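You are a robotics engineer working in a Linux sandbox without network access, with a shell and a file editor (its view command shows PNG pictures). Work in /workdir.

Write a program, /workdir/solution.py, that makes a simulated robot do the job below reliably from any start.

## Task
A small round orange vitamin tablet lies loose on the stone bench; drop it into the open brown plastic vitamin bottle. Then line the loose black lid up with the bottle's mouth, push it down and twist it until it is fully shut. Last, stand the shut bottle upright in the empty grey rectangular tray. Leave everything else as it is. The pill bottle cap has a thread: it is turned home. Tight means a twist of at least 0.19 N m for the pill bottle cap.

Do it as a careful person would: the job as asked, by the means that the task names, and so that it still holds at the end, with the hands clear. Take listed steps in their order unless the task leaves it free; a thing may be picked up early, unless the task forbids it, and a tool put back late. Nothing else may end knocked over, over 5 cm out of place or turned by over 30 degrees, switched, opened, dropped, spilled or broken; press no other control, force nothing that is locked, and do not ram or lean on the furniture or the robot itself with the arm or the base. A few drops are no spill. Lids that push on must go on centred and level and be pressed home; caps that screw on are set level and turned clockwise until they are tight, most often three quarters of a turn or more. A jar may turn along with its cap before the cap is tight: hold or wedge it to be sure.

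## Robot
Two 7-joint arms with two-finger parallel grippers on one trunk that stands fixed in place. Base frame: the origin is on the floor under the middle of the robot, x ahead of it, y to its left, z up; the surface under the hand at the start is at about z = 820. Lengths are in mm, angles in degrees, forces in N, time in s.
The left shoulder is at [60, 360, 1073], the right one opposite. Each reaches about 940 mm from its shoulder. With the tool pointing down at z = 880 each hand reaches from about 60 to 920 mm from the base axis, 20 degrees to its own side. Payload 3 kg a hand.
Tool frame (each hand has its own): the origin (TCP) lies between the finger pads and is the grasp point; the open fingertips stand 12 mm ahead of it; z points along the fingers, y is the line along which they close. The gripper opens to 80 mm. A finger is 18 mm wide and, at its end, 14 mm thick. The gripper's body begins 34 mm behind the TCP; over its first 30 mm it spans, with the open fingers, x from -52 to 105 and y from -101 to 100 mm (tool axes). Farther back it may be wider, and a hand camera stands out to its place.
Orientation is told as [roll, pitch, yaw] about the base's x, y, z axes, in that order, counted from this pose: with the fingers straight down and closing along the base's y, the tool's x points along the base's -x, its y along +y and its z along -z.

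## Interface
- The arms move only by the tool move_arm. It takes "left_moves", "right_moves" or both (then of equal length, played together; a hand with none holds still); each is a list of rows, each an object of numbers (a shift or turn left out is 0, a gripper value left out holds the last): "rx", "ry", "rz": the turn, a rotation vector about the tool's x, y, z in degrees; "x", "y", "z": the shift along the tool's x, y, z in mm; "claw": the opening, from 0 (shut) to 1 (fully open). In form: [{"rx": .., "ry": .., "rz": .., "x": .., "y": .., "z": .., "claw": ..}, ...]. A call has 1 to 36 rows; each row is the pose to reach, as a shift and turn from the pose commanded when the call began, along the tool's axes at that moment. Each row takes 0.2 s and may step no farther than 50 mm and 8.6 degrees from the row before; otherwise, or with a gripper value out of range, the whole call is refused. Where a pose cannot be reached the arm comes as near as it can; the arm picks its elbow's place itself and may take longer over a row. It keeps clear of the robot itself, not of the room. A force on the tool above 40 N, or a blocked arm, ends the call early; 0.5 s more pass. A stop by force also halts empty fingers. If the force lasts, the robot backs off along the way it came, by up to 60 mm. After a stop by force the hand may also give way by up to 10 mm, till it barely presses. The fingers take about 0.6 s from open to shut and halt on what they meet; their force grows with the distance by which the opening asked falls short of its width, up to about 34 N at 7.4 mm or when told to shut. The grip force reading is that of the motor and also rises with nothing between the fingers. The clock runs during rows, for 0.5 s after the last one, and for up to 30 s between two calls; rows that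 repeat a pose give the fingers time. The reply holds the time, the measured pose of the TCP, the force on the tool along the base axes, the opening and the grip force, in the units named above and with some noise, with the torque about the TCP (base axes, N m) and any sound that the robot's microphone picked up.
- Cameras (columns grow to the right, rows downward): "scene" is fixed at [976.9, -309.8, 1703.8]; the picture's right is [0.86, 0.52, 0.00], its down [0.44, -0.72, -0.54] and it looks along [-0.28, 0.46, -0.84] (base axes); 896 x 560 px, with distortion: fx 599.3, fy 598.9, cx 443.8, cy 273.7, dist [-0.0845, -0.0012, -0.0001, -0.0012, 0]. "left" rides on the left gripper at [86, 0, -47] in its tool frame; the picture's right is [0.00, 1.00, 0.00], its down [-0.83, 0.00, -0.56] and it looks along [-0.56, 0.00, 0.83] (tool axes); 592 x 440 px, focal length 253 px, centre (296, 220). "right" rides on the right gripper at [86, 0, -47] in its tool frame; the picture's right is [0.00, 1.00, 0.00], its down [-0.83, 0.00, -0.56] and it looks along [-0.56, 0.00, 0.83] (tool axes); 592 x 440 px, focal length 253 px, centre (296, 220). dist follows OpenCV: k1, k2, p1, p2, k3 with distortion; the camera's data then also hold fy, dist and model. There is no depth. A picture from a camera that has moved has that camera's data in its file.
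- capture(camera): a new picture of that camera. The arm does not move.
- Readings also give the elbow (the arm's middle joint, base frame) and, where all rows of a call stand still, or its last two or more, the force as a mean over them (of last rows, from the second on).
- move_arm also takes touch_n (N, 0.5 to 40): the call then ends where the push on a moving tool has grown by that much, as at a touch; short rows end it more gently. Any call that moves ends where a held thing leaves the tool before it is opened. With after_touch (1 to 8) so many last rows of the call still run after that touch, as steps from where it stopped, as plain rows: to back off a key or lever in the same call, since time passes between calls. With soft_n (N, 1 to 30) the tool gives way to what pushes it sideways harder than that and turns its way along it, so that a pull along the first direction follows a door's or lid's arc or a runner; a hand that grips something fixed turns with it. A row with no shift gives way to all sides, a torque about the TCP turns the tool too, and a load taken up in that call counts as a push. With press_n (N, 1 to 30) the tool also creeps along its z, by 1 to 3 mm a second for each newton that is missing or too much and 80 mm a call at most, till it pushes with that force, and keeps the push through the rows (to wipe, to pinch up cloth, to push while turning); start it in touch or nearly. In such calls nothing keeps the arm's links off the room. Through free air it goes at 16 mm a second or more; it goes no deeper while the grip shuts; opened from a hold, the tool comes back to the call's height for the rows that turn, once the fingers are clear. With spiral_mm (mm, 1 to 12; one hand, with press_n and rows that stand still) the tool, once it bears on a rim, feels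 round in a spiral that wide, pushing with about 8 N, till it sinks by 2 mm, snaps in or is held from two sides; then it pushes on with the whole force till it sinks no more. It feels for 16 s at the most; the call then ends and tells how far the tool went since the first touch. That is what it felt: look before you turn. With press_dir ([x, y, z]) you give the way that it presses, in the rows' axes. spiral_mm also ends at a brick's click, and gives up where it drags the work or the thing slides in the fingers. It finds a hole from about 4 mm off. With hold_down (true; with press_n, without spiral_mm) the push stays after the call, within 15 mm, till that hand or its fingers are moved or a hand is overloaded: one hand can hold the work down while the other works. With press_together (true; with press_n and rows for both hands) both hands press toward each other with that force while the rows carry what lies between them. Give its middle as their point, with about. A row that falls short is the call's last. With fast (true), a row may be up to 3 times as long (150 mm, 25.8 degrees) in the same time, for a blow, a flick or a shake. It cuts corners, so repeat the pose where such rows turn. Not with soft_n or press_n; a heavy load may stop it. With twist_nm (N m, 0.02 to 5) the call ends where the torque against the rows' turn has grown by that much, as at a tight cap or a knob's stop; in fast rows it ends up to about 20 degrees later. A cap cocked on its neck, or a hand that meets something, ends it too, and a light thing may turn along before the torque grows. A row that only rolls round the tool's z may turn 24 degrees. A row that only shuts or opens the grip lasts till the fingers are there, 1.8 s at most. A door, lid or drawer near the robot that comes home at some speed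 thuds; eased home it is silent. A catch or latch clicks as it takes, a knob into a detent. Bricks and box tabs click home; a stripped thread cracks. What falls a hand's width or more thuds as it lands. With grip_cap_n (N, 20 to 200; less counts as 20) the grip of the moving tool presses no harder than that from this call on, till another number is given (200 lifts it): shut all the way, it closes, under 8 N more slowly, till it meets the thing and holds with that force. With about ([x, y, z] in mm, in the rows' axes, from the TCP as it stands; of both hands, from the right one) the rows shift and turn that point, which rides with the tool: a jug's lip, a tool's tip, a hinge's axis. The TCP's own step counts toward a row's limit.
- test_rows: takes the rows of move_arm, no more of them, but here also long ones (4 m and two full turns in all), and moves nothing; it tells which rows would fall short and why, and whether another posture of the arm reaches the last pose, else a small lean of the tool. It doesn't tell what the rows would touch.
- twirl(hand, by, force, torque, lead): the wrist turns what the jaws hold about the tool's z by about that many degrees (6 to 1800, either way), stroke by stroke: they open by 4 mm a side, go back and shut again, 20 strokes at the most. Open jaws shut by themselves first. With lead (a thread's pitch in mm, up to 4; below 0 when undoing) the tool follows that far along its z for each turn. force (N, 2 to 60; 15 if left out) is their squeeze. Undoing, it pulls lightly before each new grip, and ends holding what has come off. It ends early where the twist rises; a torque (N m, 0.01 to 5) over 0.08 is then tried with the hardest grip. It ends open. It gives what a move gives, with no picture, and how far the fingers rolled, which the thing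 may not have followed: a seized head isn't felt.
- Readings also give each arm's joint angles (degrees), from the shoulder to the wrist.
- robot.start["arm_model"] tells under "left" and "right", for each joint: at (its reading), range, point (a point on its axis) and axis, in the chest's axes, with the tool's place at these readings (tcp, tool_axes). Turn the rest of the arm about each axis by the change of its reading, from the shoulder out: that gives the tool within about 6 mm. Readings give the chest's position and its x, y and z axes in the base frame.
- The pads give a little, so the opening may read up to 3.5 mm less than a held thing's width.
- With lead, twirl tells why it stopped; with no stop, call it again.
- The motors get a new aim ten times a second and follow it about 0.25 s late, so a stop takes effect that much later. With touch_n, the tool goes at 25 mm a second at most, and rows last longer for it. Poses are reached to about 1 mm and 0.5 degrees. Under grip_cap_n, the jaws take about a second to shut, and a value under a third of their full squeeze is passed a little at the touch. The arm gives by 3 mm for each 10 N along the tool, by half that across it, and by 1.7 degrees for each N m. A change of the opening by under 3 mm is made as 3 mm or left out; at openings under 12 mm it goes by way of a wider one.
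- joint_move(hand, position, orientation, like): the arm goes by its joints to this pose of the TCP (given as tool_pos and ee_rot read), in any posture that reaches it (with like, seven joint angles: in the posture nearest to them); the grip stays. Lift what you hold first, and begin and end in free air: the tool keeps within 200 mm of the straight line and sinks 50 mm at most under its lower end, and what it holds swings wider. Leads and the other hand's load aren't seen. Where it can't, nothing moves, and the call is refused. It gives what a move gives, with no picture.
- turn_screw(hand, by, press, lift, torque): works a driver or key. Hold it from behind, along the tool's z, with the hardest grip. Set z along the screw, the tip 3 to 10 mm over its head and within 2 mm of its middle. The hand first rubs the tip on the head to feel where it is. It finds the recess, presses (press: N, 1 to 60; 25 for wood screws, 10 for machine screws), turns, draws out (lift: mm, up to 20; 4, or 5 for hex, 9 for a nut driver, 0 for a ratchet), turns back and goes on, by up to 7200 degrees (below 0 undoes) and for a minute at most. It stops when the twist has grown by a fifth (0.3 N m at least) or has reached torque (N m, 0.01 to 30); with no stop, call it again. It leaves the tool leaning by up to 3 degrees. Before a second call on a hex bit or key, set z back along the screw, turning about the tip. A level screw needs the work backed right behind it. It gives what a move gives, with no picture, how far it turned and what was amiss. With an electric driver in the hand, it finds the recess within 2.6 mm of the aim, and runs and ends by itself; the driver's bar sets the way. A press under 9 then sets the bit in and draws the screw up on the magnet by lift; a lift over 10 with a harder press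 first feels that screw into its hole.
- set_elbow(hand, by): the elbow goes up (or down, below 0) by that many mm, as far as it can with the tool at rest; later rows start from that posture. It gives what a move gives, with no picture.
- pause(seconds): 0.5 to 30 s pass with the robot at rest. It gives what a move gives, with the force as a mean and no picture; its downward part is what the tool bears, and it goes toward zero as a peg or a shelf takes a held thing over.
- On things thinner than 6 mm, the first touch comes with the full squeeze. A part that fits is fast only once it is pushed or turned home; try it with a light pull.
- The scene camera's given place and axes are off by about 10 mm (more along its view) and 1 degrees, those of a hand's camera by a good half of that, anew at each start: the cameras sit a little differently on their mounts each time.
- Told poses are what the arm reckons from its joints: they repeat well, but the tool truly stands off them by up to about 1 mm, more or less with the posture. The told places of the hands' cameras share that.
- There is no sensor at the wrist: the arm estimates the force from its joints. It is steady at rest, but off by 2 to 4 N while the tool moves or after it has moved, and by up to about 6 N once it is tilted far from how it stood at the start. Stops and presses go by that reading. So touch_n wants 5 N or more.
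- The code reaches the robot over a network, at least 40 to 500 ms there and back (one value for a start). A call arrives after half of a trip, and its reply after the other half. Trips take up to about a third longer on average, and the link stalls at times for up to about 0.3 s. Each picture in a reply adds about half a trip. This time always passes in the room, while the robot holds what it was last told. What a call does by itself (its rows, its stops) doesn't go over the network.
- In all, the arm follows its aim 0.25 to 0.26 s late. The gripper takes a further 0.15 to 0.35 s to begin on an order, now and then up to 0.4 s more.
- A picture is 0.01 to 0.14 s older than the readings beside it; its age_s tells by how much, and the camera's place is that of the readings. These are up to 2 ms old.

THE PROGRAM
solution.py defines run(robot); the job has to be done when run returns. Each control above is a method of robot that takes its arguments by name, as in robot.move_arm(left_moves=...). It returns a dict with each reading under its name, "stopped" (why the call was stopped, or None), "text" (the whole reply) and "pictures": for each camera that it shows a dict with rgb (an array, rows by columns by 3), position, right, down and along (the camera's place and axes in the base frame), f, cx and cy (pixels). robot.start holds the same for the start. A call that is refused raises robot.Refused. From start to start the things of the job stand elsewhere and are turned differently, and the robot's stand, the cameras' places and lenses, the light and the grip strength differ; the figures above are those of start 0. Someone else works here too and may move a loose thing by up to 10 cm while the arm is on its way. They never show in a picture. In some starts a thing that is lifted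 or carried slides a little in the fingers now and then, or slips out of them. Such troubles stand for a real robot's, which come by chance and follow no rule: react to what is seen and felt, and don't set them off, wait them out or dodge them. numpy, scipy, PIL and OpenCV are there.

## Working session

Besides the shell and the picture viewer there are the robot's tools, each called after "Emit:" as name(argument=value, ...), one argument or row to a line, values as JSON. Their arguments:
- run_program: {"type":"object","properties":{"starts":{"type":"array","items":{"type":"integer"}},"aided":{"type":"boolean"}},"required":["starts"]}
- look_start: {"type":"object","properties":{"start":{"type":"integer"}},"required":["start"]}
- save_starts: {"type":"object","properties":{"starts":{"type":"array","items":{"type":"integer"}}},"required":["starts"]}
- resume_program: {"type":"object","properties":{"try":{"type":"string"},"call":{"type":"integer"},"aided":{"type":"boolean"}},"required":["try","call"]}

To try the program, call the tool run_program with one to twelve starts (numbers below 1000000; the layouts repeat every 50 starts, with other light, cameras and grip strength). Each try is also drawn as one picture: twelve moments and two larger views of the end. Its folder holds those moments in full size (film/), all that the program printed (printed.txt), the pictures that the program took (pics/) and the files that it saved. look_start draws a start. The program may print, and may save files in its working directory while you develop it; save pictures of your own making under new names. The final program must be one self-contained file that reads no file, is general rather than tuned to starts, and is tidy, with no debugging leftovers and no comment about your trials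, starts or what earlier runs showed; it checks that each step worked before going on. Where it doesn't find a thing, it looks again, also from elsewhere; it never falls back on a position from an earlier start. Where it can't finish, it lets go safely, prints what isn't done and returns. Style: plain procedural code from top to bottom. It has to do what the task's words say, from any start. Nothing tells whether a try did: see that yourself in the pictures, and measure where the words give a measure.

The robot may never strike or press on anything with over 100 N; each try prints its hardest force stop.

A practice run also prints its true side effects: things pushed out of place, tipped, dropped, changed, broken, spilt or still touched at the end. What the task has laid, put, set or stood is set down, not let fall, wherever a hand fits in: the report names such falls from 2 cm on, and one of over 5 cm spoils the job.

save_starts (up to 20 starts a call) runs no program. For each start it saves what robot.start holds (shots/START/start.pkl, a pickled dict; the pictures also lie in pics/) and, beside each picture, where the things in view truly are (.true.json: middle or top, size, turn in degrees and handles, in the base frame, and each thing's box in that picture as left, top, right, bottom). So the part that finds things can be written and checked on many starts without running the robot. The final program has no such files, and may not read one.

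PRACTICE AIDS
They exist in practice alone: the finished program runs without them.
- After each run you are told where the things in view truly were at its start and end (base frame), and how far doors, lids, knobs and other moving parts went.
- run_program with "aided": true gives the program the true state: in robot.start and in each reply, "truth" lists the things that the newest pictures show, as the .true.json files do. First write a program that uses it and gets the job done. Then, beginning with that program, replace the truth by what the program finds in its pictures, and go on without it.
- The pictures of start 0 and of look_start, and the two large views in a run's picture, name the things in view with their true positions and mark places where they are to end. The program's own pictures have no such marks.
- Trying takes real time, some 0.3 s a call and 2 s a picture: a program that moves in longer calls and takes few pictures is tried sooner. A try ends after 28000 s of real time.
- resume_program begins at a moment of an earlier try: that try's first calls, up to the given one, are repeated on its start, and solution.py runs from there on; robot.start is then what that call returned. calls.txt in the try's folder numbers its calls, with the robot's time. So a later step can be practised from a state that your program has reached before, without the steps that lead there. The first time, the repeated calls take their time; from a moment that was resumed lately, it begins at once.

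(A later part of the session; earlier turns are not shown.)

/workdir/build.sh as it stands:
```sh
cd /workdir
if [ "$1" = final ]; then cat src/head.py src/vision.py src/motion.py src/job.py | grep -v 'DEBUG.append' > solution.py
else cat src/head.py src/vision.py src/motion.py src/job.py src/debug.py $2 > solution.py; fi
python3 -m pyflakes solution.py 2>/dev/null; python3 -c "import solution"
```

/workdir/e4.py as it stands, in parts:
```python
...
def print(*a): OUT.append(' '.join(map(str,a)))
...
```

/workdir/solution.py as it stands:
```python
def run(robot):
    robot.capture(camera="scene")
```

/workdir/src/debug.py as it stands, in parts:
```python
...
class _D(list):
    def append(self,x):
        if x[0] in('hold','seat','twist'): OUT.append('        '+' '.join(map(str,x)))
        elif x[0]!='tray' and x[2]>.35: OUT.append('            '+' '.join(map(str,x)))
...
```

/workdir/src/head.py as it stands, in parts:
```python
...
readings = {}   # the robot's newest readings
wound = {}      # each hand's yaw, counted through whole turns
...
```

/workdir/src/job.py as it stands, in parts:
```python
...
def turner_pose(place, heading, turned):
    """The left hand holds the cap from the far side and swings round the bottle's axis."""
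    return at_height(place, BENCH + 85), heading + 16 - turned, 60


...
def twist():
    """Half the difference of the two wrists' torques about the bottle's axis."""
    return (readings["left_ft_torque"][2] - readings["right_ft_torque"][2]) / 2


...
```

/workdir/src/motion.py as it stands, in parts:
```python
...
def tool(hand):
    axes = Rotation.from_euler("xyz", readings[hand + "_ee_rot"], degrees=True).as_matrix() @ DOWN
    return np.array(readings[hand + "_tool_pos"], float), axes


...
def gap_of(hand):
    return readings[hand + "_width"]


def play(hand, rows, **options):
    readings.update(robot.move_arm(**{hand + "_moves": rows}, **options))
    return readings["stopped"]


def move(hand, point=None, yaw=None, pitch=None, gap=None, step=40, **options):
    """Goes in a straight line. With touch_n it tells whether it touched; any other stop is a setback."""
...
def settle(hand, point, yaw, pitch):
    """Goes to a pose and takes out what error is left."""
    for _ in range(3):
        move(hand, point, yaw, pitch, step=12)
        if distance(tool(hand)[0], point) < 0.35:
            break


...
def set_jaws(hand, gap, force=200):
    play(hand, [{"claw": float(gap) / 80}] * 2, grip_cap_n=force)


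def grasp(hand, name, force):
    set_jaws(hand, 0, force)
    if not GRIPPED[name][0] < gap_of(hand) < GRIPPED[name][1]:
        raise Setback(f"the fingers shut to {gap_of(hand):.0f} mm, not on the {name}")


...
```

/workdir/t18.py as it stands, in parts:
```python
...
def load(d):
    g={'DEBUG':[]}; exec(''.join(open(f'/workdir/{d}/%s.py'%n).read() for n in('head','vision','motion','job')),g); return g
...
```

```bash
cd /workdir && t=$(grep "twist_home/set_jaws" runs/049_start187/out.txt | tail -1 | awk '{print $2}'); grep " $t s" runs/049_start187/calls.txt; grep "twist_home" runs/049_start187/out.txt | tail -14 | cut -c1-150 | sed -n '1p;13,14p'; cat > /tmp/peek.py <<'EOF'


def run(r):
    global robot
    robot = r
    readings.update(robot.start)
    readings.update(robot.pause(seconds=0.5))
    wound.update(left=-110.0, right=-90.0)
    def rel():
        t = {x["name"]: x for x in robot.capture(camera="right")["truth"]}
        return [t[k]["yaw"] for k in ("pill bottle", "pill bottle cap") if k in t]
    place = np.array([711, -65.2])
    print(rel())
    settle("left", *turner_pose(place, -90, 0))
    grasp("left", "cap", 200)
    slack = twist()
    for turned in range(3, 31, 3):
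        move("left", None, *turner_pose(place, -90, turned)[1:])
        print(turned, round(twist() - slack, 2), rel())
    set_jaws("left", 64)
    print(rel())
EOF
cat src/head.py src/vision.py src/motion.py src/job.py /tmp/peek.py | grep -v DEBUG.append > solution.py
```

```text
142 237.8 s move_arm
129  222.0 twist_home/grasp/set_jaws l [710.9, -65.6, 905.2] [-74.  60.] F[-1.0, -1.8, 3.5] w36.4 g23.6 q[-16  65  60  97  22   6 -90] 
141  236.2 _run_code/tighten_cap/twist_home l [711.1, -65.7, 905.1] [-110.   60.] F[-2.7, -1.1, 3.9] w36.4 g23.6 q[ -9  72  55  68  10  57 -99] 
142  237.8 tighten_cap/twist_home/set_jaws l [710.9, -65.2, 904.8] [-111.   60.] F[-0.2, -0.4, 2.7] w64.3 g0.1 q[ -9  72  55  67  10  59 -99] 
```

Emit:
resume_program(
  try="049_start187",
  call=142,
  aided=true,
)

```text
start 187: the program ran to its end; ended at 262 s after 26 calls; force stops 0; side effects: pills is still touched; picture: runs/052_start187/film.png
truly, at the start (base frame, mm): chewable tablet middle [831.0, -389.0, 823.0], turned 79.0 degrees; pill bottle middle [776.0, -103.0, 860.0], turned 60.0 degrees; unit2 drawer3 in tray top [681.0, 307.0, 824.0], turned 7.0 degrees; drawer tray middle [681.0, 307.0, 837.0], turned 7.0 degrees; pill bottle cap middle [680.0, 80.0, 828.0], turned 90.0 degrees
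truly, at the end (base frame, mm): pill bottle middle [711.0, -65.0, 860.0], turned -42.0 degrees; pill bottle cap middle [711.0, -64.0, 896.0], turned -178.0 degrees; hand care drawer middle [750.0, 40.0, 664.0], slid to 0.0 (shut 0.0, open 390.0); face cloth middle [938.0, -178.0, 823.0], its own corners [[1044.0, -275.0, 823.0], [1036.0, -78.0, 823.0], [837.0, -85.0, 823.0], [846.0, -282.0, 823.0]], 100% lying open; wax pot middle [910.0, 100.0, 856.0], turned -90.0 degrees; wax spatula middle [910.0, 190.0, 821.0], turned 93.0 degrees; serum bottle dropper middle [910.0, -360.0, 893.0], turned -100.0 degrees; serum bottle middle [910.0, -360.0, 852.0], turned -100.0 degrees; drawer tray middle [681.0, 307.0, 837.0], turned 7.0 degrees; steamer switch middle [1106.0, -160.0, 865.0], turned to -10.0 degrees (shut -10.0, open 10.0); foot care drawer middle [749.0, 40.0, 452.0], slid to 0.0 (shut 0.0, open 390.0)
truly, parts that move: hand care drawer slides from 0 (shut) to 390 (open) mm: 0 at the start, 0 to 0 on the way, 0 at the end; foot care drawer slides from 0 (shut) to 390 (open) mm: 0 at the start, 0 to 0 on the way, 0 at the end; steamer switch turns from -10 (shut) to 10 (open) degrees: -10 at the start, -10 to -10 on the way, -10 at the end; face care drawer slides from 0 (shut) to 390 (open) mm: 0 at the start, 0 to 0 on the way, 0 at the end
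[-16.0, -152.0]
3 0.64 [-17.0, -154.0]
6 0.67 [-20.0, -157.0]
9 0.51 [-23.0, -159.0]
12 0.34 [-26.0, -162.0]
15 0.44 [-29.0, -165.0]
18 0.38 [-32.0, -168.0]
21 0.64 [-34.0, -171.0]
24 0.22 [-37.0, -173.0]
27 0.24 [-40.0, -176.0]
30 0.24 [-42.0, -179.0]
[-42.0, -178.0]
```

```bash
cd /workdir && cat > /tmp/peek.py <<'EOF'


def run(r):
    global robot
    robot = r
    readings.update(robot.start)
    readings.update(robot.pause(seconds=0.5))
    def rel():
        t = {x["name"]: x for x in robot.capture(camera="left")["truth"]}
        return [(t[k]["yaw"], t[k]["centre"][2]) for k in ("pill bottle", "pill bottle cap") if k in t]
    print(rel(), tool("left")[0])
    for n in (1, 2, 6, 8, 8, 4, 4):
        play("left", [{}] * 3 + [{"rz": 8.0 * c} for c in range(1, n + 1)], press_n=20, about=[-0.9, 0.7, 0.0])
        print(n, rel(), tool("left")[0], readings["left_ee_rot"][2])
EOF
cat src/head.py src/vision.py src/motion.py src/job.py /tmp/peek.py | grep -v DEBUG.append > solution.py; grep " 131.0 s" runs/049_start187/calls.txt
```

```text
76 131.0 s move_arm
```

Emit:
resume_program(
  try="049_start187",
  call=76,
  aided=true,
)

```text
start 187: the program ran to its end; ended at 152 s after 16 calls; force stops 0; side effects: pills/cap is still touched; picture: runs/053_start187/film.png
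truly, at the start (base frame, mm): chewable tablet middle [831.0, -389.0, 823.0], turned 79.0 degrees; pill bottle middle [776.0, -103.0, 860.0], turned 60.0 degrees; unit2 drawer3 in tray top [681.0, 307.0, 824.0], turned 7.0 degrees; drawer tray middle [681.0, 307.0, 837.0], turned 7.0 degrees; pill bottle cap middle [680.0, 80.0, 828.0], turned 90.0 degrees
truly, at the end (base frame, mm): pill bottle middle [712.0, -67.0, 860.0], turned 28.0 degrees; unit2 drawer3 in tray top [681.0, 307.0, 824.0], turned 7.0 degrees; pill bottle cap middle [712.0, -67.0, 896.0], turned -78.0 degrees; face cloth middle [938.0, -178.0, 823.0], its own corners [[1044.0, -275.0, 823.0], [1036.0, -78.0, 823.0], [837.0, -85.0, 823.0], [846.0, -282.0, 823.0]], 100% lying open; hand care drawer middle [750.0, 40.0, 664.0], slid to 0.0 (shut 0.0, open 390.0); wax spatula middle [910.0, 190.0, 821.0], turned 93.0 degrees; serum bottle dropper middle [910.0, -360.0, 893.0], turned -100.0 degrees; serum bottle middle [910.0, -360.0, 852.0], turned -100.0 degrees; drawer tray middle [681.0, 307.0, 837.0], turned 7.0 degrees; steamer switch middle [1106.0, -160.0, 865.0], turned to -10.0 degrees (shut -10.0, open 10.0); bangle middle [912.0, 302.0, 831.0], turned 90.0 degrees
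truly, parts that move: hand care drawer slides from 0 (shut) to 390 (open) mm: 0 at the start, 0 to 0 on the way, 0 at the end; foot care drawer slides from 0 (shut) to 390 (open) mm: 0 at the start, 0 to 0 on the way, 0 at the end; steamer switch turns from -10 (shut) to 10 (open) degrees: -10 at the start, -10 to -10 on the way, -10 at the end; wax heat dial turns from 0 (shut) to 160 (open) degrees: 0 at the start, 0 to 0 on the way, 0 at the end
[(52.0, 861.0), (-174.0, 899.0)] [710.  -66.3 908.6]
1 [(46.0, 861.0), (178.0, 899.0)] [711.7 -66.7 908.2] 63.0
2 [(43.0, 861.0), (162.0, 899.0)] [711.5 -66.6 908. ] 46.9
6 [(37.0, 860.0), (114.0, 898.0)] [711.2 -66.1 907.4] -1.2
8 [(31.0, 860.0), (50.0, 897.0)] [711.  -66.3 906.6] -65.2
8 [(29.0, 860.0), (-14.0, 897.0)] [711.4 -66.4 905.7] -129.0
4 [(29.0, 860.0), (-46.0, 896.0)] [711.8 -66.7 905.2] -161.0
4 [(28.0, 860.0), (-78.0, 896.0)] [712.2 -66.6 904.5] 166.7
```

```bash
cd /workdir && sh build.sh final; awk 'length>120' solution.py; grep -c -i -E "debug|pickle|truth|open\(" solution.py; tail -5 solution.py; cp -r src src_bak8; cp solution.py final_copy.txt; md5sum solution.py; ls runs | grep -E "start(26[2-9]|27[0-3])$"
```

```text
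0
        if len(done) == len(steps) or setbacks == 14:
            break
    free_hands()
    missing = [name for name in steps if name not in done]
    print("Not done: " + ", ".join(missing) if missing else "The shut bottle stands in the tray with the tablet in it.")
5fbcd91da9d37c9309e0e3084f019fc8  solution.py
```

Emit:
run_program(
  starts=[262,263,264,265,266,267,268,269,291,293,295,297],
)

```text
start 262: the program ran to its end; ended at 320 s after 174 calls; force stops 0; side effects: none; picture: runs/054_start262/film.png
truly, at the start (base frame, mm): chewable tablet middle [642.0, -419.0, 823.0], turned 16.0 degrees; pill bottle middle [637.0, -56.0, 860.0], turned -168.0 degrees; unit2 drawer3 in tray top [759.0, 427.0, 824.0], turned 132.0 degrees; pill bottle cap middle [730.0, 80.0, 828.0], turned 90.0 degrees; drawer tray middle [759.0, 427.0, 837.0], turned 132.0 degrees; serum bottle dropper middle [960.0, -360.0, 893.0], turned -100.0 degrees; serum bottle middle [960.0, -360.0, 852.0], turned -100.0 degrees
truly, at the end (base frame, mm): pill bottle middle [759.0, 428.0, 864.0], turned -164.0 degrees; unit2 drawer3 in tray top [759.0, 427.0, 824.0], turned 132.0 degrees; pill bottle cap middle [759.0, 428.0, 899.0], turned -82.0 degrees; drawer tray middle [759.0, 427.0, 837.0], turned 132.0 degrees
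truly, parts that move: face care drawer slides from 0 (shut) to 390 (open) mm: 0 at the start, 0 to 0 on the way, 0 at the end; cosmetics fridge door turns from 0 (shut) to 110 (open) degrees: 0 at the start, 0 to 0 on the way, 0 at the end; lipstick drawer slides from 0 (shut) to 390 (open) mm: 0 at the start, 0 to 0 on the way, 0 at the end; hand care drawer slides from 0 (shut) to 390 (open) mm: 0 at the start, 0 to 0 on the way, 0 at the end; wax heat dial turns from 0 (shut) to 160 (open) degrees: 0 at the start, 0 to 0 on the way, 0 at the end; steamer switch turns from -10 (shut) to 10 (open) degrees: -10 at the start, -10 to -10 on the way, -10 at the end; foot care drawer slides from 0 (shut) to 390 (open) mm: 0 at the start, 0 to 0 on the way, 0 at the end; mask drawer slides from 0 (shut) to 390 (open) mm: 0 at the start, 0 to 0 on the way, 0 at the end
The cap is tight: the twist reads 0.67 N m.
The shut bottle stands in the tray with the tablet in it.

start 263: the program ran to its end; ended at 241 s after 130 calls; force stops 0; side effects: none; picture: runs/054_start263/film.png
truly, at the start (base frame, mm): chewable tablet middle [797.0, -395.0, 823.0], turned -118.0 degrees; pill bottle middle [648.0, -110.0, 860.0], turned 120.0 degrees; unit2 drawer3 in tray top [651.0, 331.0, 824.0], turned 124.0 degrees; drawer tray middle [651.0, 331.0, 837.0], turned 124.0 degrees; pill bottle cap middle [680.0, 30.0, 828.0], turned 90.0 degrees
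truly, at the end (base frame, mm): pill bottle middle [650.0, 331.0, 864.0], turned 105.0 degrees; unit2 drawer3 in tray top [651.0, 331.0, 824.0], turned 124.0 degrees; pill bottle cap middle [650.0, 331.0, 899.0], turned -99.0 degrees; drawer tray middle [651.0, 331.0, 837.0], turned 124.0 degrees
truly, parts that move: face care drawer slides from 0 (shut) to 390 (open) mm: 0 at the start, 0 to 0 on the way, 0 at the end; cosmetics fridge door turns from 0 (shut) to 110 (open) degrees: 0 at the start, 0 to 0 on the way, 0 at the end; hand care drawer slides from 0 (shut) to 390 (open) mm: 0 at the start, 0 to 0 on the way, 0 at the end; steamer switch turns from -10 (shut) to 10 (open) degrees: -10 at the start, -10 to -10 on the way, -10 at the end; lipstick drawer slides from 0 (shut) to 390 (open) mm: 0 at the start, 0 to 0 on the way, 0 at the end; ultrasonic start button slides from 0 (shut) to 3 (open) mm: -0 at the start, -0 to -0 on the way, -0 at the end; steamer lid turns from 0 (shut) to 105 (open) degrees: -0 at the start, -0 to -0 on the way, -0 at the end; wax heat dial turns from 0 (shut) to 160 (open) degrees: 0 at the start, 0 to 0 on the way, 0 at the end
The cap is tight: the twist reads 0.57 N m.
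The shut bottle stands in the tray with the tablet in it.

start 264: the program ran to its end; ended at 499 s after 278 calls; force stops 0; side effects: none; picture: runs/054_start264/film.png
truly, at the start (base frame, mm): chewable tablet middle [642.0, -53.0, 823.0], turned 6.0 degrees; pill bottle middle [803.0, -225.0, 860.0], turned -43.0 degrees; unit2 drawer3 in tray top [724.0, 367.0, 824.0], turned -55.0 degrees; drawer tray middle [724.0, 367.0, 837.0], turned -55.0 degrees; pill bottle cap middle [730.0, 80.0, 828.0], turned 90.0 degrees
truly, at the end (base frame, mm): pill bottle middle [725.0, 365.0, 864.0], turned 122.0 degrees; unit2 drawer3 in tray top [724.0, 367.0, 824.0], turned -55.0 degrees; pill bottle cap middle [725.0, 365.0, 899.0], turned 156.0 degrees; drawer tray middle [724.0, 367.0, 837.0], turned -55.0 degrees
truly, parts that move: face care drawer slides from 0 (shut) to 390 (open) mm: 0 at the start, 0 to 0 on the way, 0 at the end; cosmetics fridge door turns from 0 (shut) to 110 (open) degrees: 0 at the start, 0 to 0 on the way, 0 at the end; lipstick drawer slides from 0 (shut) to 390 (open) mm: 0 at the start, 0 to 0 on the way, 0 at the end; hand care drawer slides from 0 (shut) to 390 (open) mm: 0 at the start, 0 to 0 on the way, 0 at the end; steamer switch turns from -10 (shut) to 10 (open) degrees: -10 at the start, -10 to -10 on the way, -10 at the end; wax heat dial turns from 0 (shut) to 160 (open) degrees: 0 at the start, 0 to 0 on the way, 0 at the end; foot care drawer slides from 0 (shut) to 390 (open) mm: 0 at the start, 0 to 0 on the way, 0 at the end; ultrasonic start button slides from 0 (shut) to 3 (open) mm: -0 at the start, -0 to -0 on the way, -0 at the end
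Setback: the bottle slipped out of the fingers
Setback: the bottle slipped out of the fingers
The cap is tight: the twist reads 0.62 N m.
Setback: the bottle slipped out of the fingers
The shut bottle stands in the tray with the tablet in it.

start 265: the program ran to its end; ended at 248 s after 156 calls; force stops 0; side effects: none; picture: runs/054_start265/film.png
truly, at the start (base frame, mm): chewable tablet middle [648.0, -25.0, 823.0], turned 171.0 degrees; pill bottle middle [791.0, -32.0, 860.0], turned -51.0 degrees; unit2 drawer3 in tray top [763.0, 275.0, 824.0], turned -99.0 degrees; drawer tray middle [763.0, 275.0, 837.0], turned -99.0 degrees; pill bottle cap middle [730.0, 80.0, 828.0], turned 90.0 degrees; ring middle [938.0, 359.0, 828.0], turned 90.0 degrees
truly, at the end (base frame, mm): pill bottle middle [760.0, 275.0, 864.0], turned -90.0 degrees; unit2 drawer3 in tray top [763.0, 275.0, 824.0], turned -99.0 degrees; pill bottle cap middle [760.0, 275.0, 899.0], turned -112.0 degrees; drawer tray middle [763.0, 275.0, 837.0], turned -99.0 degrees
truly, parts that move: face care drawer slides from 0 (shut) to 390 (open) mm: 0 at the start, 0 to 0 on the way, 0 at the end; cosmetics fridge door turns from 0 (shut) to 110 (open) degrees: 0 at the start, 0 to 0 on the way, 0 at the end; lipstick drawer slides from 0 (shut) to 390 (open) mm: 0 at the start, 0 to 0 on the way, 0 at the end; hand care drawer slides from 0 (shut) to 390 (open) mm: 0 at the start, 0 to 0 on the way, 0 at the end; wax heat dial turns from 0 (shut) to 160 (open) degrees: 0 at the start, 0 to 0 on the way, 0 at the end; steamer switch turns from -10 (shut) to 10 (open) degrees: -10 at the start, -10 to -10 on the way, -10 at the end; foot care drawer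 slides from 0 (shut) to 390 (open) mm: 0 at the start, 0 to 0 on the way, 0 at the end; ultrasonic start button slides from 0 (shut) to 3 (open) mm: -0 at the start, -0 to -0 on the way, -0 at the end
The cap is tight: the twist reads 0.56 N m.
The shut bottle stands in the tray with the tablet in it.

start 266: the program ran to its end; ended at 253 s after 149 calls; force stops 0; side effects: none; picture: runs/054_start266/film.png
truly, at the start (base frame, mm): chewable tablet middle [808.0, -73.0, 823.0], turned 6.0 degrees; pill bottle middle [663.0, 49.0, 860.0], turned -153.0 degrees; unit2 drawer3 in tray top [754.0, 455.0, 824.0], turned -158.0 degrees; pill bottle cap middle [730.0, 80.0, 828.0], turned 90.0 degrees
truly, at the end (base frame, mm): pill bottle middle [753.0, 453.0, 864.0], turned -168.0 degrees; unit2 drawer3 in tray top [754.0, 455.0, 824.0], turned -158.0 degrees; pill bottle cap middle [753.0, 453.0, 899.0], turned -77.0 degrees; drawer tray middle [754.0, 455.0, 837.0], turned -158.0 degrees
truly, parts that move: face care drawer slides from 0 (shut) to 390 (open) mm: 0 at the start, 0 to 0 on the way, 0 at the end; cosmetics fridge door turns from 0 (shut) to 110 (open) degrees: 0 at the start, 0 to 0 on the way, 0 at the end; lipstick drawer slides from 0 (shut) to 390 (open) mm: 0 at the start, 0 to 0 on the way, 0 at the end; hand care drawer slides from 0 (shut) to 390 (open) mm: 0 at the start, 0 to 0 on the way, 0 at the end; foot care drawer slides from 0 (shut) to 390 (open) mm: 0 at the start, 0 to 0 on the way, 0 at the end; wax heat dial turns from 0 (shut) to 160 (open) degrees: 0 at the start, 0 to 0 on the way, 0 at the end; steamer switch turns from -10 (shut) to 10 (open) degrees: -10 at the start, -10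 to -10 on the way, -10 at the end; ultrasonic start button slides from 0 (shut) to 3 (open) mm: -0 at the start, -0 to -0 on the way, -0 at the end
The cap is tight: the twist reads 0.67 N m.
The shut bottle stands in the tray with the tablet in it.

start 267: the program ran to its end; ended at 456 s after 293 calls; force stops 0; side effects: none; picture: runs/054_start267/film.png
truly, at the start (base frame, mm): chewable tablet middle [763.0, -240.0, 823.0], turned -137.0 degrees; pill bottle middle [680.0, 24.0, 860.0], turned -4.0 degrees; unit2 drawer3 in tray top [707.0, 223.0, 824.0], turned -62.0 degrees; drawer tray middle [707.0, 223.0, 837.0], turned -62.0 degrees; pill bottle cap middle [680.0, 80.0, 828.0], turned 90.0 degrees
truly, at the end (base frame, mm): pill bottle middle [706.0, 224.0, 864.0], turned 14.0 degrees; unit2 drawer3 in tray top [707.0, 223.0, 824.0], turned -62.0 degrees; pill bottle cap middle [706.0, 224.0, 899.0], turned -31.0 degrees; drawer tray middle [707.0, 223.0, 837.0], turned -62.0 degrees
truly, parts that move: cosmetics fridge door turns from 0 (shut) to 110 (open) degrees: 0 at the start, 0 to 0 on the way, 0 at the end; face care drawer slides from 0 (shut) to 390 (open) mm: 0 at the start, 0 to 0 on the way, 0 at the end; steamer switch turns from -10 (shut) to 10 (open) degrees: -10 at the start, -10 to -10 on the way, -10 at the end; lipstick drawer slides from 0 (shut) to 390 (open) mm: 0 at the start, 0 to 0 on the way, 0 at the end; hand care drawer slides from 0 (shut) to 390 (open) mm: 0 at the start, 0 to 0 on the way, 0 at the end; ultrasonic start button slides from 0 (shut) to 3 (open) mm: -0 at the start, -0 to -0 on the way, -0 at the end; wax heat dial turns from 0 (shut) to 160 (open) degrees: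 0 at the start, 0 to 0 on the way, 0 at the end; wax warmer lid turns from 0 (shut) to 105 (open) degrees: -0 at the start, -0 to -0 on the way, -0 at the end
Setback: the bottle slipped out of the fingers
Setback: the left hand was stopped: stopped in row 2 (right hand): the held thing left the tool; the commanded pose is now the measured one
The cap is tight: the twist reads 0.64 N m.
The shut bottle stands in the tray with the tablet in it.

start 268: the program ran to its end; ended at 249 s after 147 calls; force stops 0; side effects: none; picture: runs/054_start268/film.png
truly, at the start (base frame, mm): chewable tablet middle [825.0, -343.0, 823.0], turned -25.0 degrees; pill bottle middle [719.0, -159.0, 860.0], turned -160.0 degrees; unit2 drawer3 in tray top [621.0, 305.0, 824.0], turned -172.0 degrees; pill bottle cap middle [680.0, 130.0, 828.0], turned 90.0 degrees; drawer tray middle [621.0, 305.0, 837.0], turned -172.0 degrees; wax pot middle [910.0, 150.0, 856.0], turned -90.0 degrees
truly, at the end (base frame, mm): pill bottle middle [620.0, 305.0, 864.0], turned -177.0 degrees; unit2 drawer3 in tray top [621.0, 305.0, 824.0], turned -172.0 degrees; pill bottle cap middle [620.0, 305.0, 899.0], turned -111.0 degrees; drawer tray middle [621.0, 305.0, 837.0], turned -172.0 degrees
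truly, parts that move: cosmetics fridge door turns from 0 (shut) to 110 (open) degrees: 0 at the start, 0 to 0 on the way, 0 at the end; face care drawer slides from 0 (shut) to 390 (open) mm: 0 at the start, 0 to 0 on the way, 0 at the end; ultrasonic start button slides from 0 (shut) to 3 (open) mm: -0 at the start, -0 to -0 on the way, -0 at the end; hand care drawer slides from 0 (shut) to 390 (open) mm: 0 at the start, 0 to 0 on the way, 0 at the end; wax heat dial turns from 0 (shut) to 160 (open) degrees: 0 at the start, 0 to 0 on the way, 0 at the end; steamer switch turns from -10 (shut) to 10 (open) degrees: -10 at the start, -10 to -10 on the way, -10 at the end
The cap is tight: the twist reads 0.56 N m.
The shut bottle stands in the tray with the tablet in it.

start 269: the program ran to its end; ended at 247 s after 161 calls; force stops 0; side effects: none; picture: runs/054_start269/film.png
truly, at the start (base frame, mm): chewable tablet middle [612.0, -136.0, 823.0], turned 76.0 degrees; pill bottle middle [723.0, -129.0, 860.0], turned 83.0 degrees; unit2 drawer3 in tray top [656.0, 251.0, 824.0], turned 84.0 degrees; drawer tray middle [656.0, 251.0, 837.0], turned 84.0 degrees; pill bottle cap middle [680.0, 30.0, 828.0], turned 90.0 degrees; serum bottle dropper middle [910.0, -410.0, 893.0], turned -100.0 degrees
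truly, at the end (base frame, mm): pill bottle middle [655.0, 252.0, 864.0], turned 42.0 degrees; unit2 drawer3 in tray top [656.0, 251.0, 824.0], turned 84.0 degrees; pill bottle cap middle [655.0, 252.0, 899.0], turned -124.0 degrees; drawer tray middle [656.0, 251.0, 837.0], turned 84.0 degrees
truly, parts that move: face care drawer slides from 0 (shut) to 390 (open) mm: 0 at the start, 0 to 0 on the way, 0 at the end; cosmetics fridge door turns from 0 (shut) to 110 (open) degrees: 0 at the start, 0 to 0 on the way, 0 at the end; hand care drawer slides from 0 (shut) to 390 (open) mm: 0 at the start, 0 to 0 on the way, 0 at the end; steamer switch turns from -10 (shut) to 10 (open) degrees: -10 at the start, -10 to -10 on the way, -10 at the end; lipstick drawer slides from 0 (shut) to 390 (open) mm: 0 at the start, 0 to 0 on the way, 0 at the end; ultrasonic start button slides from 0 (shut) to 3 (open) mm: -0 at the start, -0 to -0 on the way, -0 at the end; wax heat dial turns from 0 (shut) to 160 (open) degrees: 0 at the start, 0 to 0 on the way, 0 at the end; foot care drawer slides from 0 (shut) to 390 (open) mm: 0 at the start, 0 to 0 on the way, 0 at the end
The cap is tight: the twist reads 0.61 N m.
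The shut bottle stands in the tray with the tablet in it.

start 291: the program ran to its end; ended at 265 s after 133 calls; force stops 0; side effects: none; picture: runs/054_start291/film.png
truly, at the start (base frame, mm): chewable tablet middle [790.0, -170.0, 823.0], turned -4.0 degrees; pill bottle middle [667.0, 6.0, 860.0], turned -147.0 degrees; unit2 drawer3 in tray top [657.0, 505.0, 824.0], turned -33.0 degrees; pill bottle cap middle [680.0, 130.0, 828.0], turned 90.0 degrees; serum bottle dropper middle [910.0, -310.0, 893.0], turned -100.0 degrees; drawer tray middle [657.0, 505.0, 837.0], turned -33.0 degrees; face cloth middle [938.0, -128.0, 823.0], its own corners [[1044.0, -224.0, 823.0], [1036.0, -27.0, 823.0], [837.0, -34.0, 823.0], [846.0, -232.0, 823.0]], 100% lying open; serum bottle middle [910.0, -310.0, 852.0], turned -100.0 degrees
truly, at the end (base frame, mm): pill bottle middle [658.0, 506.0, 864.0], turned -172.0 degrees; unit2 drawer3 in tray top [657.0, 505.0, 824.0], turned -33.0 degrees; pill bottle cap middle [658.0, 506.0, 899.0], turned -90.0 degrees; drawer tray middle [657.0, 505.0, 837.0], turned -33.0 degrees
truly, parts that move: cosmetics fridge door turns from 0 (shut) to 110 (open) degrees: 0 at the start, 0 to 0 on the way, 0 at the end; face care drawer slides from 0 (shut) to 390 (open) mm: 0 at the start, 0 to 0 on the way, 0 at the end; ultrasonic start button slides from 0 (shut) to 3 (open) mm: -0 at the start, -0 to -0 on the way, -0 at the end; hand care drawer slides from 0 (shut) to 390 (open) mm: 0 at the start, 0 to 0 on the way, 0 at the end; wax heat dial turns from 0 (shut) to 160 (open) degrees: 0 at the start, 0 to 0 on the way, 0 at the end; steamer switch turns from -10 (shut) to 10 (open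) degrees: -10 at the start, -10 to -10 on the way, -10 at the end; lipstick drawer slides from 0 (shut) to 390 (open) mm: 0 at the start, 0 to 0 on the way, 0 at the end
The cap is tight: the twist reads 0.62 N m.
The shut bottle stands in the tray with the tablet in it.

start 293: the program ran to its end; ended at 362 s after 182 calls; force stops 0; side effects: none; picture: runs/054_start293/film.png
truly, at the start (base frame, mm): chewable tablet middle [585.0, -266.0, 823.0], turned 109.0 degrees; pill bottle middle [792.0, -128.0, 860.0], turned -107.0 degrees; unit2 drawer3 in tray top [664.0, 282.0, 824.0], turned -9.0 degrees; drawer tray middle [664.0, 282.0, 837.0], turned -9.0 degrees; pill bottle cap middle [680.0, 130.0, 828.0], turned 90.0 degrees; wax pot middle [910.0, 150.0, 856.0], turned -90.0 degrees; wax spatula middle [910.0, 240.0, 821.0], turned 93.0 degrees; bangle middle [912.0, 352.0, 831.0], turned 90.0 degrees
truly, at the end (base frame, mm): pill bottle middle [665.0, 281.0, 864.0], turned -140.0 degrees; unit2 drawer3 in tray top [664.0, 282.0, 824.0], turned -9.0 degrees; pill bottle cap middle [665.0, 281.0, 899.0], turned -45.0 degrees; drawer tray middle [664.0, 282.0, 837.0], turned -9.0 degrees
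truly, parts that move: cosmetics fridge door turns from 0 (shut) to 110 (open) degrees: 0 at the start, 0 to 0 on the way, 0 at the end; face care drawer slides from 0 (shut) to 390 (open) mm: 0 at the start, 0 to 0 on the way, 0 at the end; ultrasonic start button slides from 0 (shut) to 3 (open) mm: -0 at the start, -0 to -0 on the way, -0 at the end; hand care drawer slides from 0 (shut) to 390 (open) mm: 0 at the start, 0 to 0 on the way, 0 at the end; wax heat dial turns from 0 (shut) to 160 (open) degrees: 0 at the start, 0 to 0 on the way, 0 at the end; steamer switch turns from -10 (shut) to 10 (open) degrees: -10 at the start, -10 to -10 on the way, -10 at the end; steamer lid turns from 0 (shut) to 105 (open) degrees: -0 at the start, -0 to -0 on the way, -0 at the end; mask drawer slides from 0 (shut) to 390 (open) mm: 0 at the start, 0 to 0 on the way, 0 at the end
Setback: the bottle slipped out of the fingers
The cap is tight: the twist reads 0.56 N m.
The shut bottle stands in the tray with the tablet in it.

start 295: the program ran to its end; ended at 325 s after 164 calls; force stops 0; side effects: none; picture: runs/054_start295/film.png
truly, at the start (base frame, mm): chewable tablet middle [724.0, -454.0, 823.0], turned -102.0 degrees; pill bottle middle [708.0, -127.0, 860.0], turned -166.0 degrees; unit2 drawer3 in tray top [706.0, 217.0, 824.0], turned -159.0 degrees; drawer tray middle [706.0, 217.0, 837.0], turned -159.0 degrees; pill bottle cap middle [730.0, 30.0, 828.0], turned 90.0 degrees
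truly, at the end (base frame, mm): pill bottle middle [706.0, 216.0, 864.0], turned 166.0 degrees; unit2 drawer3 in tray top [706.0, 217.0, 824.0], turned -159.0 degrees; pill bottle cap middle [706.0, 216.0, 899.0], turned -68.0 degrees; drawer tray middle [706.0, 217.0, 837.0], turned -159.0 degrees
truly, parts that move: face care drawer slides from 0 (shut) to 390 (open) mm: 0 at the start, 0 to 0 on the way, 0 at the end; hand care drawer slides from 0 (shut) to 390 (open) mm: 0 at the start, 0 to 0 on the way, 0 at the end; lipstick drawer slides from 0 (shut) to 390 (open) mm: 0 at the start, 0 to 0 on the way, 0 at the end; wax heat dial turns from 0 (shut) to 160 (open) degrees: 0 at the start, 0 to 0 on the way, 0 at the end; cosmetics fridge door turns from 0 (shut) to 110 (open) degrees: 0 at the start, 0 to 0 on the way, 0 at the end; mask drawer slides from 0 (shut) to 390 (open) mm: 0 at the start, 0 to 0 on the way, 0 at the end; ultrasonic start button slides from 0 (shut) to 3 (open) mm: -0 at the start, -0 to -0 on the way, -0 at the end
Setback: the bottle slipped out of the fingers
The cap is tight: the twist reads 0.55 N m.
The shut bottle stands in the tray with the tablet in it.

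start 297: the program ran to its end; ended at 322 s after 167 calls; force stops 0; side effects: none; picture: runs/054_start297/film.png
truly, at the start (base frame, mm): chewable tablet middle [694.0, -188.0, 823.0], turned -114.0 degrees; pill bottle middle [775.0, -198.0, 860.0], turned -136.0 degrees; unit2 drawer3 in tray top [718.0, 152.0, 824.0], turned -102.0 degrees; drawer tray middle [718.0, 152.0, 837.0], turned -102.0 degrees; pill bottle cap middle [730.0, -70.0, 828.0], turned 90.0 degrees
truly, at the end (base frame, mm): pill bottle middle [719.0, 152.0, 864.0], turned -164.0 degrees; unit2 drawer3 in tray top [718.0, 152.0, 824.0], turned -102.0 degrees; pill bottle cap middle [719.0, 152.0, 899.0], turned -71.0 degrees; drawer tray middle [718.0, 152.0, 837.0], turned -102.0 degrees
truly, parts that move: hand care drawer slides from 0 (shut) to 390 (open) mm: 0 at the start, 0 to 0 on the way, 0 at the end; lipstick drawer slides from 0 (shut) to 390 (open) mm: 0 at the start, 0 to 0 on the way, 0 at the end; wax heat dial turns from 0 (shut) to 160 (open) degrees: 0 at the start, 0 to 0 on the way, 0 at the end; steamer switch turns from -10 (shut) to 10 (open) degrees: -10 at the start, -10 to -10 on the way, -10 at the end; foot care drawer slides from 0 (shut) to 390 (open) mm: 0 at the start, 0 to 0 on the way, 0 at the end; ultrasonic start button slides from 0 (shut) to 3 (open) mm: -0 at the start, -0 to -0 on the way, -0 at the end
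The cap is tight: the twist reads 0.78 N m.
The shut bottle stands in the tray with the tablet in it.
```

```bash
cd /workdir && cat > turned2.py <<'EOF'
"""usage: turned2.py run,b0,b1,c1: cap turn from the hand camera's poses (final build)"""
import sys,glob,json,numpy as np
for a in sys.argv[1:]:
    run,*v=a.split(','); b0,b1,c1=map(float,v)
    P=[]
    for f in sorted(glob.glob(f'runs/{run}/pics/*_left.json')):
        j=json.load(open(f)); r,d,al=(np.array(j[k]) for k in('right','down','along')); p=np.array(j['position'])
        tx=-0.83*d-0.56*al; tz=-0.56*d+0.83*al; tcp=p-86*tx+47*tz
        P.append((tcp,np.degrees(np.arctan2(r[1],r[0]))-90,f[-13:]))
    i=max(k for k in range(len(P)-1) if P[k][0][2]<885 and abs(P[k+1][0][2]-965)<3)
    rel=90-b0+P[i+1][1]-P[i][1]
    print(run,'turned',round((rel-(c1-b1))%360),P[i+1][0].round(),P[i][2])
EOF
python3 turned2.py 054_start262,-168,-164,-82 054_start263,120,105,-99 054_start264,-43,122,156 054_start265,-51,-90,-112 054_start266,-153,-168,-77 054_start267,-4,14,-31 054_start268,-160,-177,-111 054_start269,83,42,-124 054_start291,-147,-172,-90 054_start293,-107,-140,-45 054_start295,-166,166,-68 054_start297,-136,-164,-71
cat > poses.py <<'EOF'
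import glob,json,sys,numpy as np
for f in sorted(glob.glob(f'runs/{sys.argv[1]}/pics/*_left.json')+glob.glob(f'runs/{sys.argv[1]}/pics/*_right.json'))[12:]:
    j=json.load(open(f)); r,d,al=(np.array(j[k]) for k in('right','down','along')); p=np.array(j['position'])
    tx=-0.83*d-0.56*al; tz=-0.56*d+0.83*al; tcp=p-86*tx+47*tz
    if tcp[2]<1015: print(f.split('/')[-1][:5],tcp.round().astype(int),round(np.degrees(np.arctan2(r[1],r[0]))-90), round(np.degrees(np.arccos(min(1,-tz[2])))),end=' | ')
EOF
python3 poses.py 054_start267; echo; echo; python3 poses.py 054_start264
```

```text
054_start262 turned 292 [725. -35. 965.] 091_left.json
054_start263 turned 267 [ 647. -109.  964.] 062_left.json
054_start264 turned 206 [740. -19. 965.] 169_left.json
054_start265 turned 270 [741. -20. 966.] 081_left.json
054_start266 turned 269 [726. -18. 965.] 084_left.json
054_start267 turned 246 [690. -16. 964.] 101_left.json
054_start268 turned 271 [ 681. -111.  966.] 083_left.json
054_start269 turned 270 [696. -79. 964.] 083_left.json
054_start291 turned 269 [667.   7. 965.] 064_left.json
054_start293 turned 265 [725. -35. 964.] 124_left.json
054_start295 turned 255 [694. -79. 963.] 105_left.json
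054_start297 turned 264 [741.  25. 966.] 109_left.json
031_l [681  23 990] -30 0 | 033_l [680  24 936] -30 0 | 073_r [ 763 -239  923] 10 0 | 075_r [ 763 -239  870] 9 0 | 084_r [690 -15 946] 28 0 | 085_r [690 -15 945] 28 0 | 087_r [688 -17 918] 28 0 | 093_r [ 742   13 1001] 29 0 | 098_l [681  79 929] -34 0 | 100_l [680  80 874] -34 0 | 101_l [680  80 874] -34 0 | 107_l [690 -16 964] 73 0 | 108_l [690 -16 964] 73 0 | 120_l [687 -16 950] -191 0 | 125_l [689 -16 965] -89 0 | 132_r [671 -81 887] -105 75 | 256_r [681 -57 954] 55 0 | 258_r [681 -57 900] 55 0 | 278_l [698 -70 965] -74 0 | 284_r [ 700 -133  888] -90 75 | 311_l [701 -66 994] -23 0 | 313_l [702 -66 940] -22 0 | 322_l [708 224 956] -23 0 | 

032_r [ 802 -225  991] 18 0 | 035_r [ 803 -223  936] 18 0 | 040_r [ 819 -172  991] -10 3 | 042_r [ 823 -174  936] -10 4 | 083_r [ 801 -107  991] 22 3 | 085_r [ 805 -103  936] 23 3 | 124_r [760 -34 990] 26 0 | 126_r [761 -33 936] 25 0 | 143_r [642 -53 923] 28 0 | 145_r [642 -52 870] 28 0 | 153_r [740 -19 946] 27 0 | 154_r [740 -19 946] 27 0 | 156_r [739 -20 918] 27 0 | 161_r [ 755  -12 1000] 27 0 | 165_l [730  79 928] -33 0 | 168_l [729  79 874] -33 0 | 169_l [729  79 874] -33 0 | 174_l [740 -19 965] 75 0 | 175_l [740 -19 965] 75 0 | 191_l [740 -19 948] -189 0 | 195_l [741 -21 965] -74 0 | 202_r [742 -87 887] -90 75 | 237_l [741 -21 994] -14 0 | 239_l [741 -19 939] -14 0 | 275_l [773 111 954] -97 0 | 277_l [775 110 901] -97 0 | 298_l [746  70 993] -11 0 | 300_l [744  61 940] -11 0 | 308_l [724 368 957] -12 0 | 
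```

View /workdir/runs/054_start267/film.png

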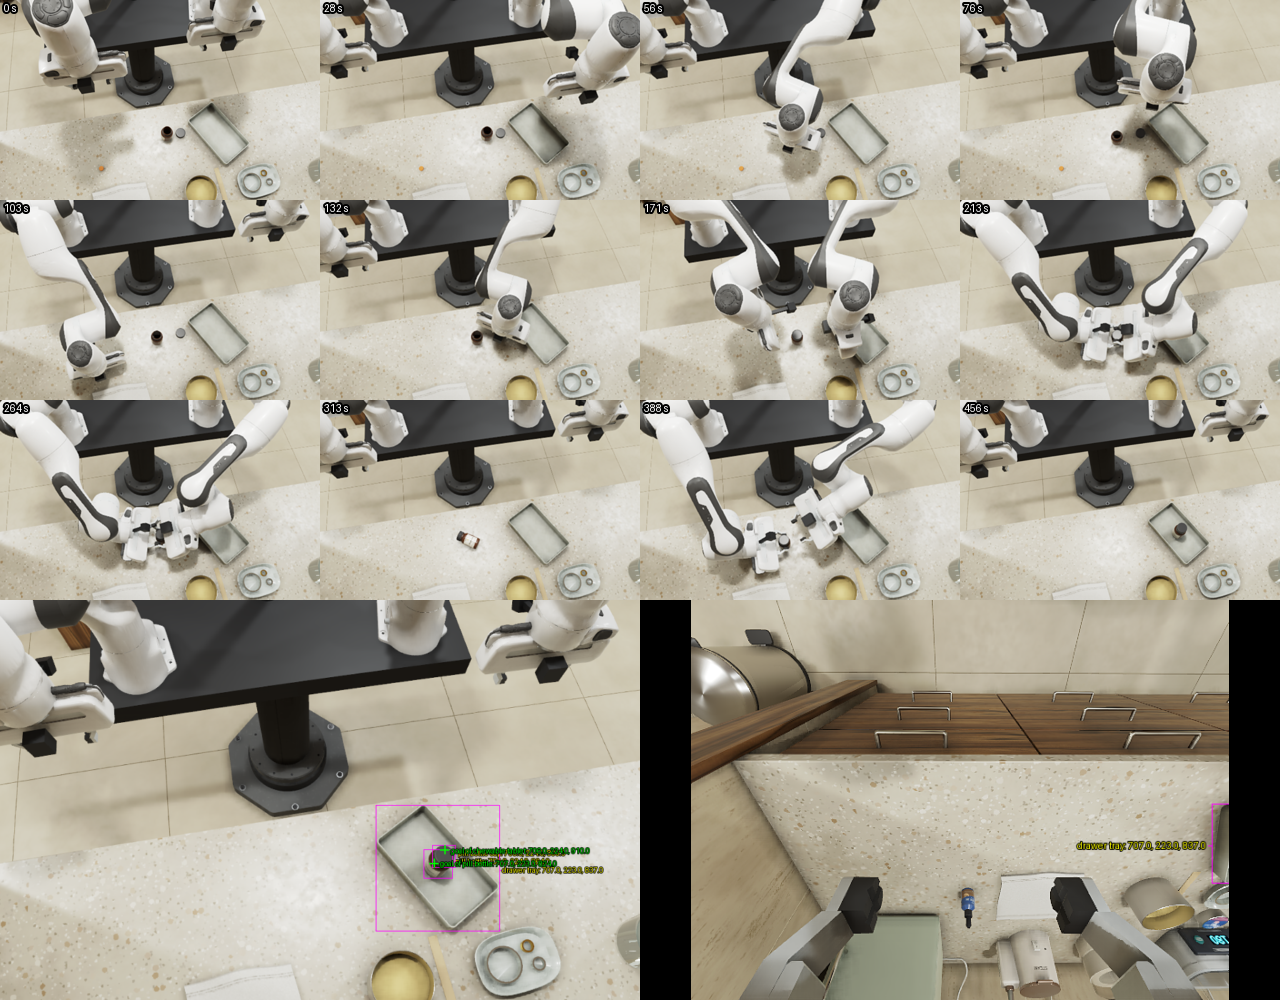

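```bash
cd /workdir && awk '$2>168 && $2<192' runs/054_start267/calls.txt | tr '\n' ';'; cat > /tmp/peek.py <<'EOF'


def run(r):
    global robot
    robot = r
    readings.update(robot.start)
    readings.update(robot.pause(seconds=0.5))
    wound.update(left=-89.0, right=-105.0)
    def rel():
        t = {x["name"]: x for x in robot.capture(camera="right")["truth"]}
        return [(t[k]["yaw"], t[k]["centre"], t[k]["tilt"]) for k in ("pill bottle", "pill bottle cap") if k in t]
    place = tool("left")[0][:2]
    print(rel(), place, tool("right")[0])
    for n in range(6):
        grasp("left", "cap", 200)
        slack, tw, l0, r0, L, R = twist(), [], readings["left_ft_torque"][2], readings["right_ft_torque"][2], [], []
        for turned in range(3, 37, 3):
            move("left", None, *turner_pose(place, -105, turned)[1:])
            tw.append(round(twist() - slack, 2)); L.append(round(readings["left_ft_torque"][2] - l0, 2)); R.append(round(r0 - readings["right_ft_torque"][2], 2))
        print(n, round(slack, 2), *tw, "\n   L", *L, "\n   R", *R)
        print("  ", gap_of("left"), gap_of("right"), readings["left_gripper_force"], readings["right_gripper_force"], readings["left_wrist_force"], tool("left")[0])
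        set_jaws("left", 64)
        print("  ", rel())
        settle("left", *turner_pose(place, -105, 0))
EOF
cat src/head.py src/vision.py src/motion.py src/job.py /tmp/peek.py | grep -v DEBUG.append > solution.py
```

```text
106 170.8 s move_arm;107 173.8 s move_arm;108 175.6 s move_arm;109 175.7 s capture;110 179.6 s move_arm;111 181.4 s move_arm;112 183.8 s move_arm;113 187.4 s move_arm;114 189.3 s move_arm;115 190.3 s move_arm;116 191.3 s move_arm;
```

Emit:
resume_program(
  try="054_start267",
  call=113,
  aided=true,
)

```text
start 267: the program ran to its end; ended at 305 s after 108 calls; force stops 0; side effects: pills is still touched; picture: runs/055_start267/film.png
truly, at the start (base frame, mm): chewable tablet middle [763.0, -240.0, 823.0], turned -137.0 degrees; pill bottle middle [680.0, 24.0, 860.0], turned -4.0 degrees; unit2 drawer3 in tray top [707.0, 223.0, 824.0], turned -62.0 degrees; drawer tray middle [707.0, 223.0, 837.0], turned -62.0 degrees; pill bottle cap middle [680.0, 80.0, 828.0], turned 90.0 degrees
truly, at the end (base frame, mm): chewable tablet middle [687.0, -23.0, 828.0], turned 104.0 degrees; pill bottle middle [687.0, -23.0, 861.0], turned -178.0 degrees; unit2 drawer3 in tray top [707.0, 223.0, 824.0], turned -62.0 degrees; pill bottle cap middle [688.0, -22.0, 896.0], turned 137.0 degrees; hand care drawer middle [750.0, 40.0, 664.0], slid to 0.0 (shut 0.0, open 390.0); drawer tray middle [707.0, 223.0, 837.0], turned -62.0 degrees; wax pot middle [910.0, 100.0, 856.0], turned -90.0 degrees; face cloth middle [938.0, -178.0, 823.0], its own corners [[1044.0, -275.0, 823.0], [1036.0, -78.0, 823.0], [837.0, -85.0, 823.0], [846.0, -282.0, 823.0]], 100% lying open; wax spatula middle [910.0, 190.0, 821.0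], turned 93.0 degrees; wax heat dial middle [1067.0, 80.0, 860.0], turned to 0.0 degrees (shut 0.0, open 160.0); bangle middle [912.0, 302.0, 831.0], turned 90.0 degrees; serum bottle dropper middle [910.0, -360.0, 893.0], turned -100.0 degrees; serum bottle middle [910.0, -360.0, 852.0], turned -100.0 degrees; trinket dish middle [910.0, 330.0, 829.0], turned 94.0 degrees; ring middle [888.0, 359.0, 828.0], turned 90.0 degrees; foot care drawer middle [749.0, 40.0, 452.0], slid to 0.0 (shut 0.0, open 390.0)
truly, parts that move: cosmetics fridge door turns from 0 (shut) to 110 (open) degrees: 0 at the start, 0 to 0 on the way, 0 at the end; face care drawer slides from 0 (shut) to 390 (open) mm: 0 at the start, 0 to 0 on the way, 0 at the end; steamer switch turns from -10 (shut) to 10 (open) degrees: -10 at the start, -10 to -10 on the way, -10 at the end; ultrasonic start button slides from 0 (shut) to 3 (open) mm: -0 at the start, -0 to -0 on the way, -0 at the end; lipstick drawer slides from 0 (shut) to 390 (open) mm: 0 at the start, 0 to 0 on the way, 0 at the end; hand care drawer slides from 0 (shut) to 390 (open) mm: 0 at the start, 0 to 0 on the way, 0 at the end; wax heat dial turns from 0 (shut) to 160 (open) degrees: 0 at the start, 0 to 0 on the way, 0 at the end; foot care drawer slides from 0 (shut) to 390 (open) mm: 0 at the start, 0 to 0 on the way, 0 at the end
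[(-43.0, [689.0, -15.0, 860.0], 0), (-65.0, [689.0, -15.0, 896.0], 0)] [688.5 -15.5] [689.4 -14.8 869.8]
0 0.14 0.12 0.28 0.17 0.18 0.1 0.18 0.28 0.2 0.21 0.24 0.02 0.15 
   L 0.08 0.37 0.19 0.21 0.07 0.13 0.32 0.14 0.25 0.43 0.06 0.22 
   R 0.17 0.19 0.15 0.16 0.14 0.24 0.23 0.27 0.18 0.05 -0.01 0.07
   36.2 41.8 21.8 19.5 [2.1, 0.7, -1.1] [688.8 -15.5 905.5]
   [(-55.0, [689.0, -15.0, 860.0], 1), (-100.0, [689.0, -15.0, 896.0], 1)]
1 0.01 0.09 0.15 0.52 0.56 0.49 0.45 0.44 0.36 0.34 0.24 -0.02 0.08 
   L 0.06 0.12 0.51 0.55 0.48 0.4 0.31 0.35 0.29 0.15 -0.15 -0.01 
   R 0.11 0.18 0.53 0.57 0.51 0.5 0.57 0.37 0.4 0.33 0.11 0.17
   36.4 41.6 22.1 19.7 [2.3, 2.4, 1.3] [688.8 -14.7 905.8]
   [(-88.0, [690.0, -13.0, 861.0], 3), (-133.0, [690.0, -14.0, 896.0], 3)]
2 0.07 0.32 0.54 0.51 0.51 0.28 0.29 0.51 0.48 0.61 0.53 0.46 0.35 
   L 0.46 0.57 0.5 0.5 0.36 0.38 0.62 0.45 0.56 0.37 0.25 0.14 
   R 0.19 0.51 0.52 0.52 0.21 0.21 0.4 0.51 0.67 0.69 0.67 0.56
   36.2 42.4 22.1 21.2 [4.7, -0.4, -0.7] [689.1 -14.5 905.3]
   [(-102.0, [690.0, -14.0, 861.0], 3), (-147.0, [689.0, -16.0, 896.0], 3)]
3 0.17 0.35 0.36 0.23 0.26 0.12 0.28 -0.05 0.21 0.52 0.44 0.47 0.45 
   L 0.24 0.31 0.09 0.18 0.14 0.2 -0.22 0.14 0.47 0.39 0.47 0.45 
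   R 0.45 0.42 0.36 0.33 0.09 0.35 0.11 0.28 0.56 0.49 0.47 0.45
   36.2 42.2 22.3 20.1 [3.8, -1.5, -2.1] [689.  -16.1 905.8]
   [(-126.0, [690.0, -16.0, 861.0], 5), (-171.0, [688.0, -19.0, 897.0], 5)]
4 0.12 0.21 0.47 0.49 0.48 0.46 0.39 0.09 0.07 0.02 0.09 0.33 0.39 
   L 0.18 0.5 0.48 0.47 0.47 0.28 0.08 0.08 0.08 0.14 0.31 0.49 
   R 0.24 0.44 0.5 0.5 0.46 0.49 0.1 0.06 -0.03 0.04 0.35 0.28
   36.2 42.0 21.3 20.6 [2.9, -1.2, -1.9] [689.3 -15.7 904.1]
   [(-155.0, [689.0, -18.0, 861.0], 3), (160.0, [688.0, -19.0, 897.0], 3)]
5 0.12 0.28 0.16 0.33 0.4 0.43 0.45 0.55 0.51 0.24 0.39 0.3 0.26 
   L 0.14 0.01 0.25 0.36 0.41 0.31 0.51 0.45 0.22 0.32 0.07 0.09 
   R 0.42 0.3 0.41 0.44 0.45 0.59 0.59 0.57 0.27 0.45 0.52 0.42
   36.4 41.6 21.4 20.0 [2.6, -4.1, -2.0] [688.2 -16.6 905.3]
   [(-178.0, [687.0, -23.0, 861.0], 2), (137.0, [688.0, -22.0, 896.0], 2)]
```

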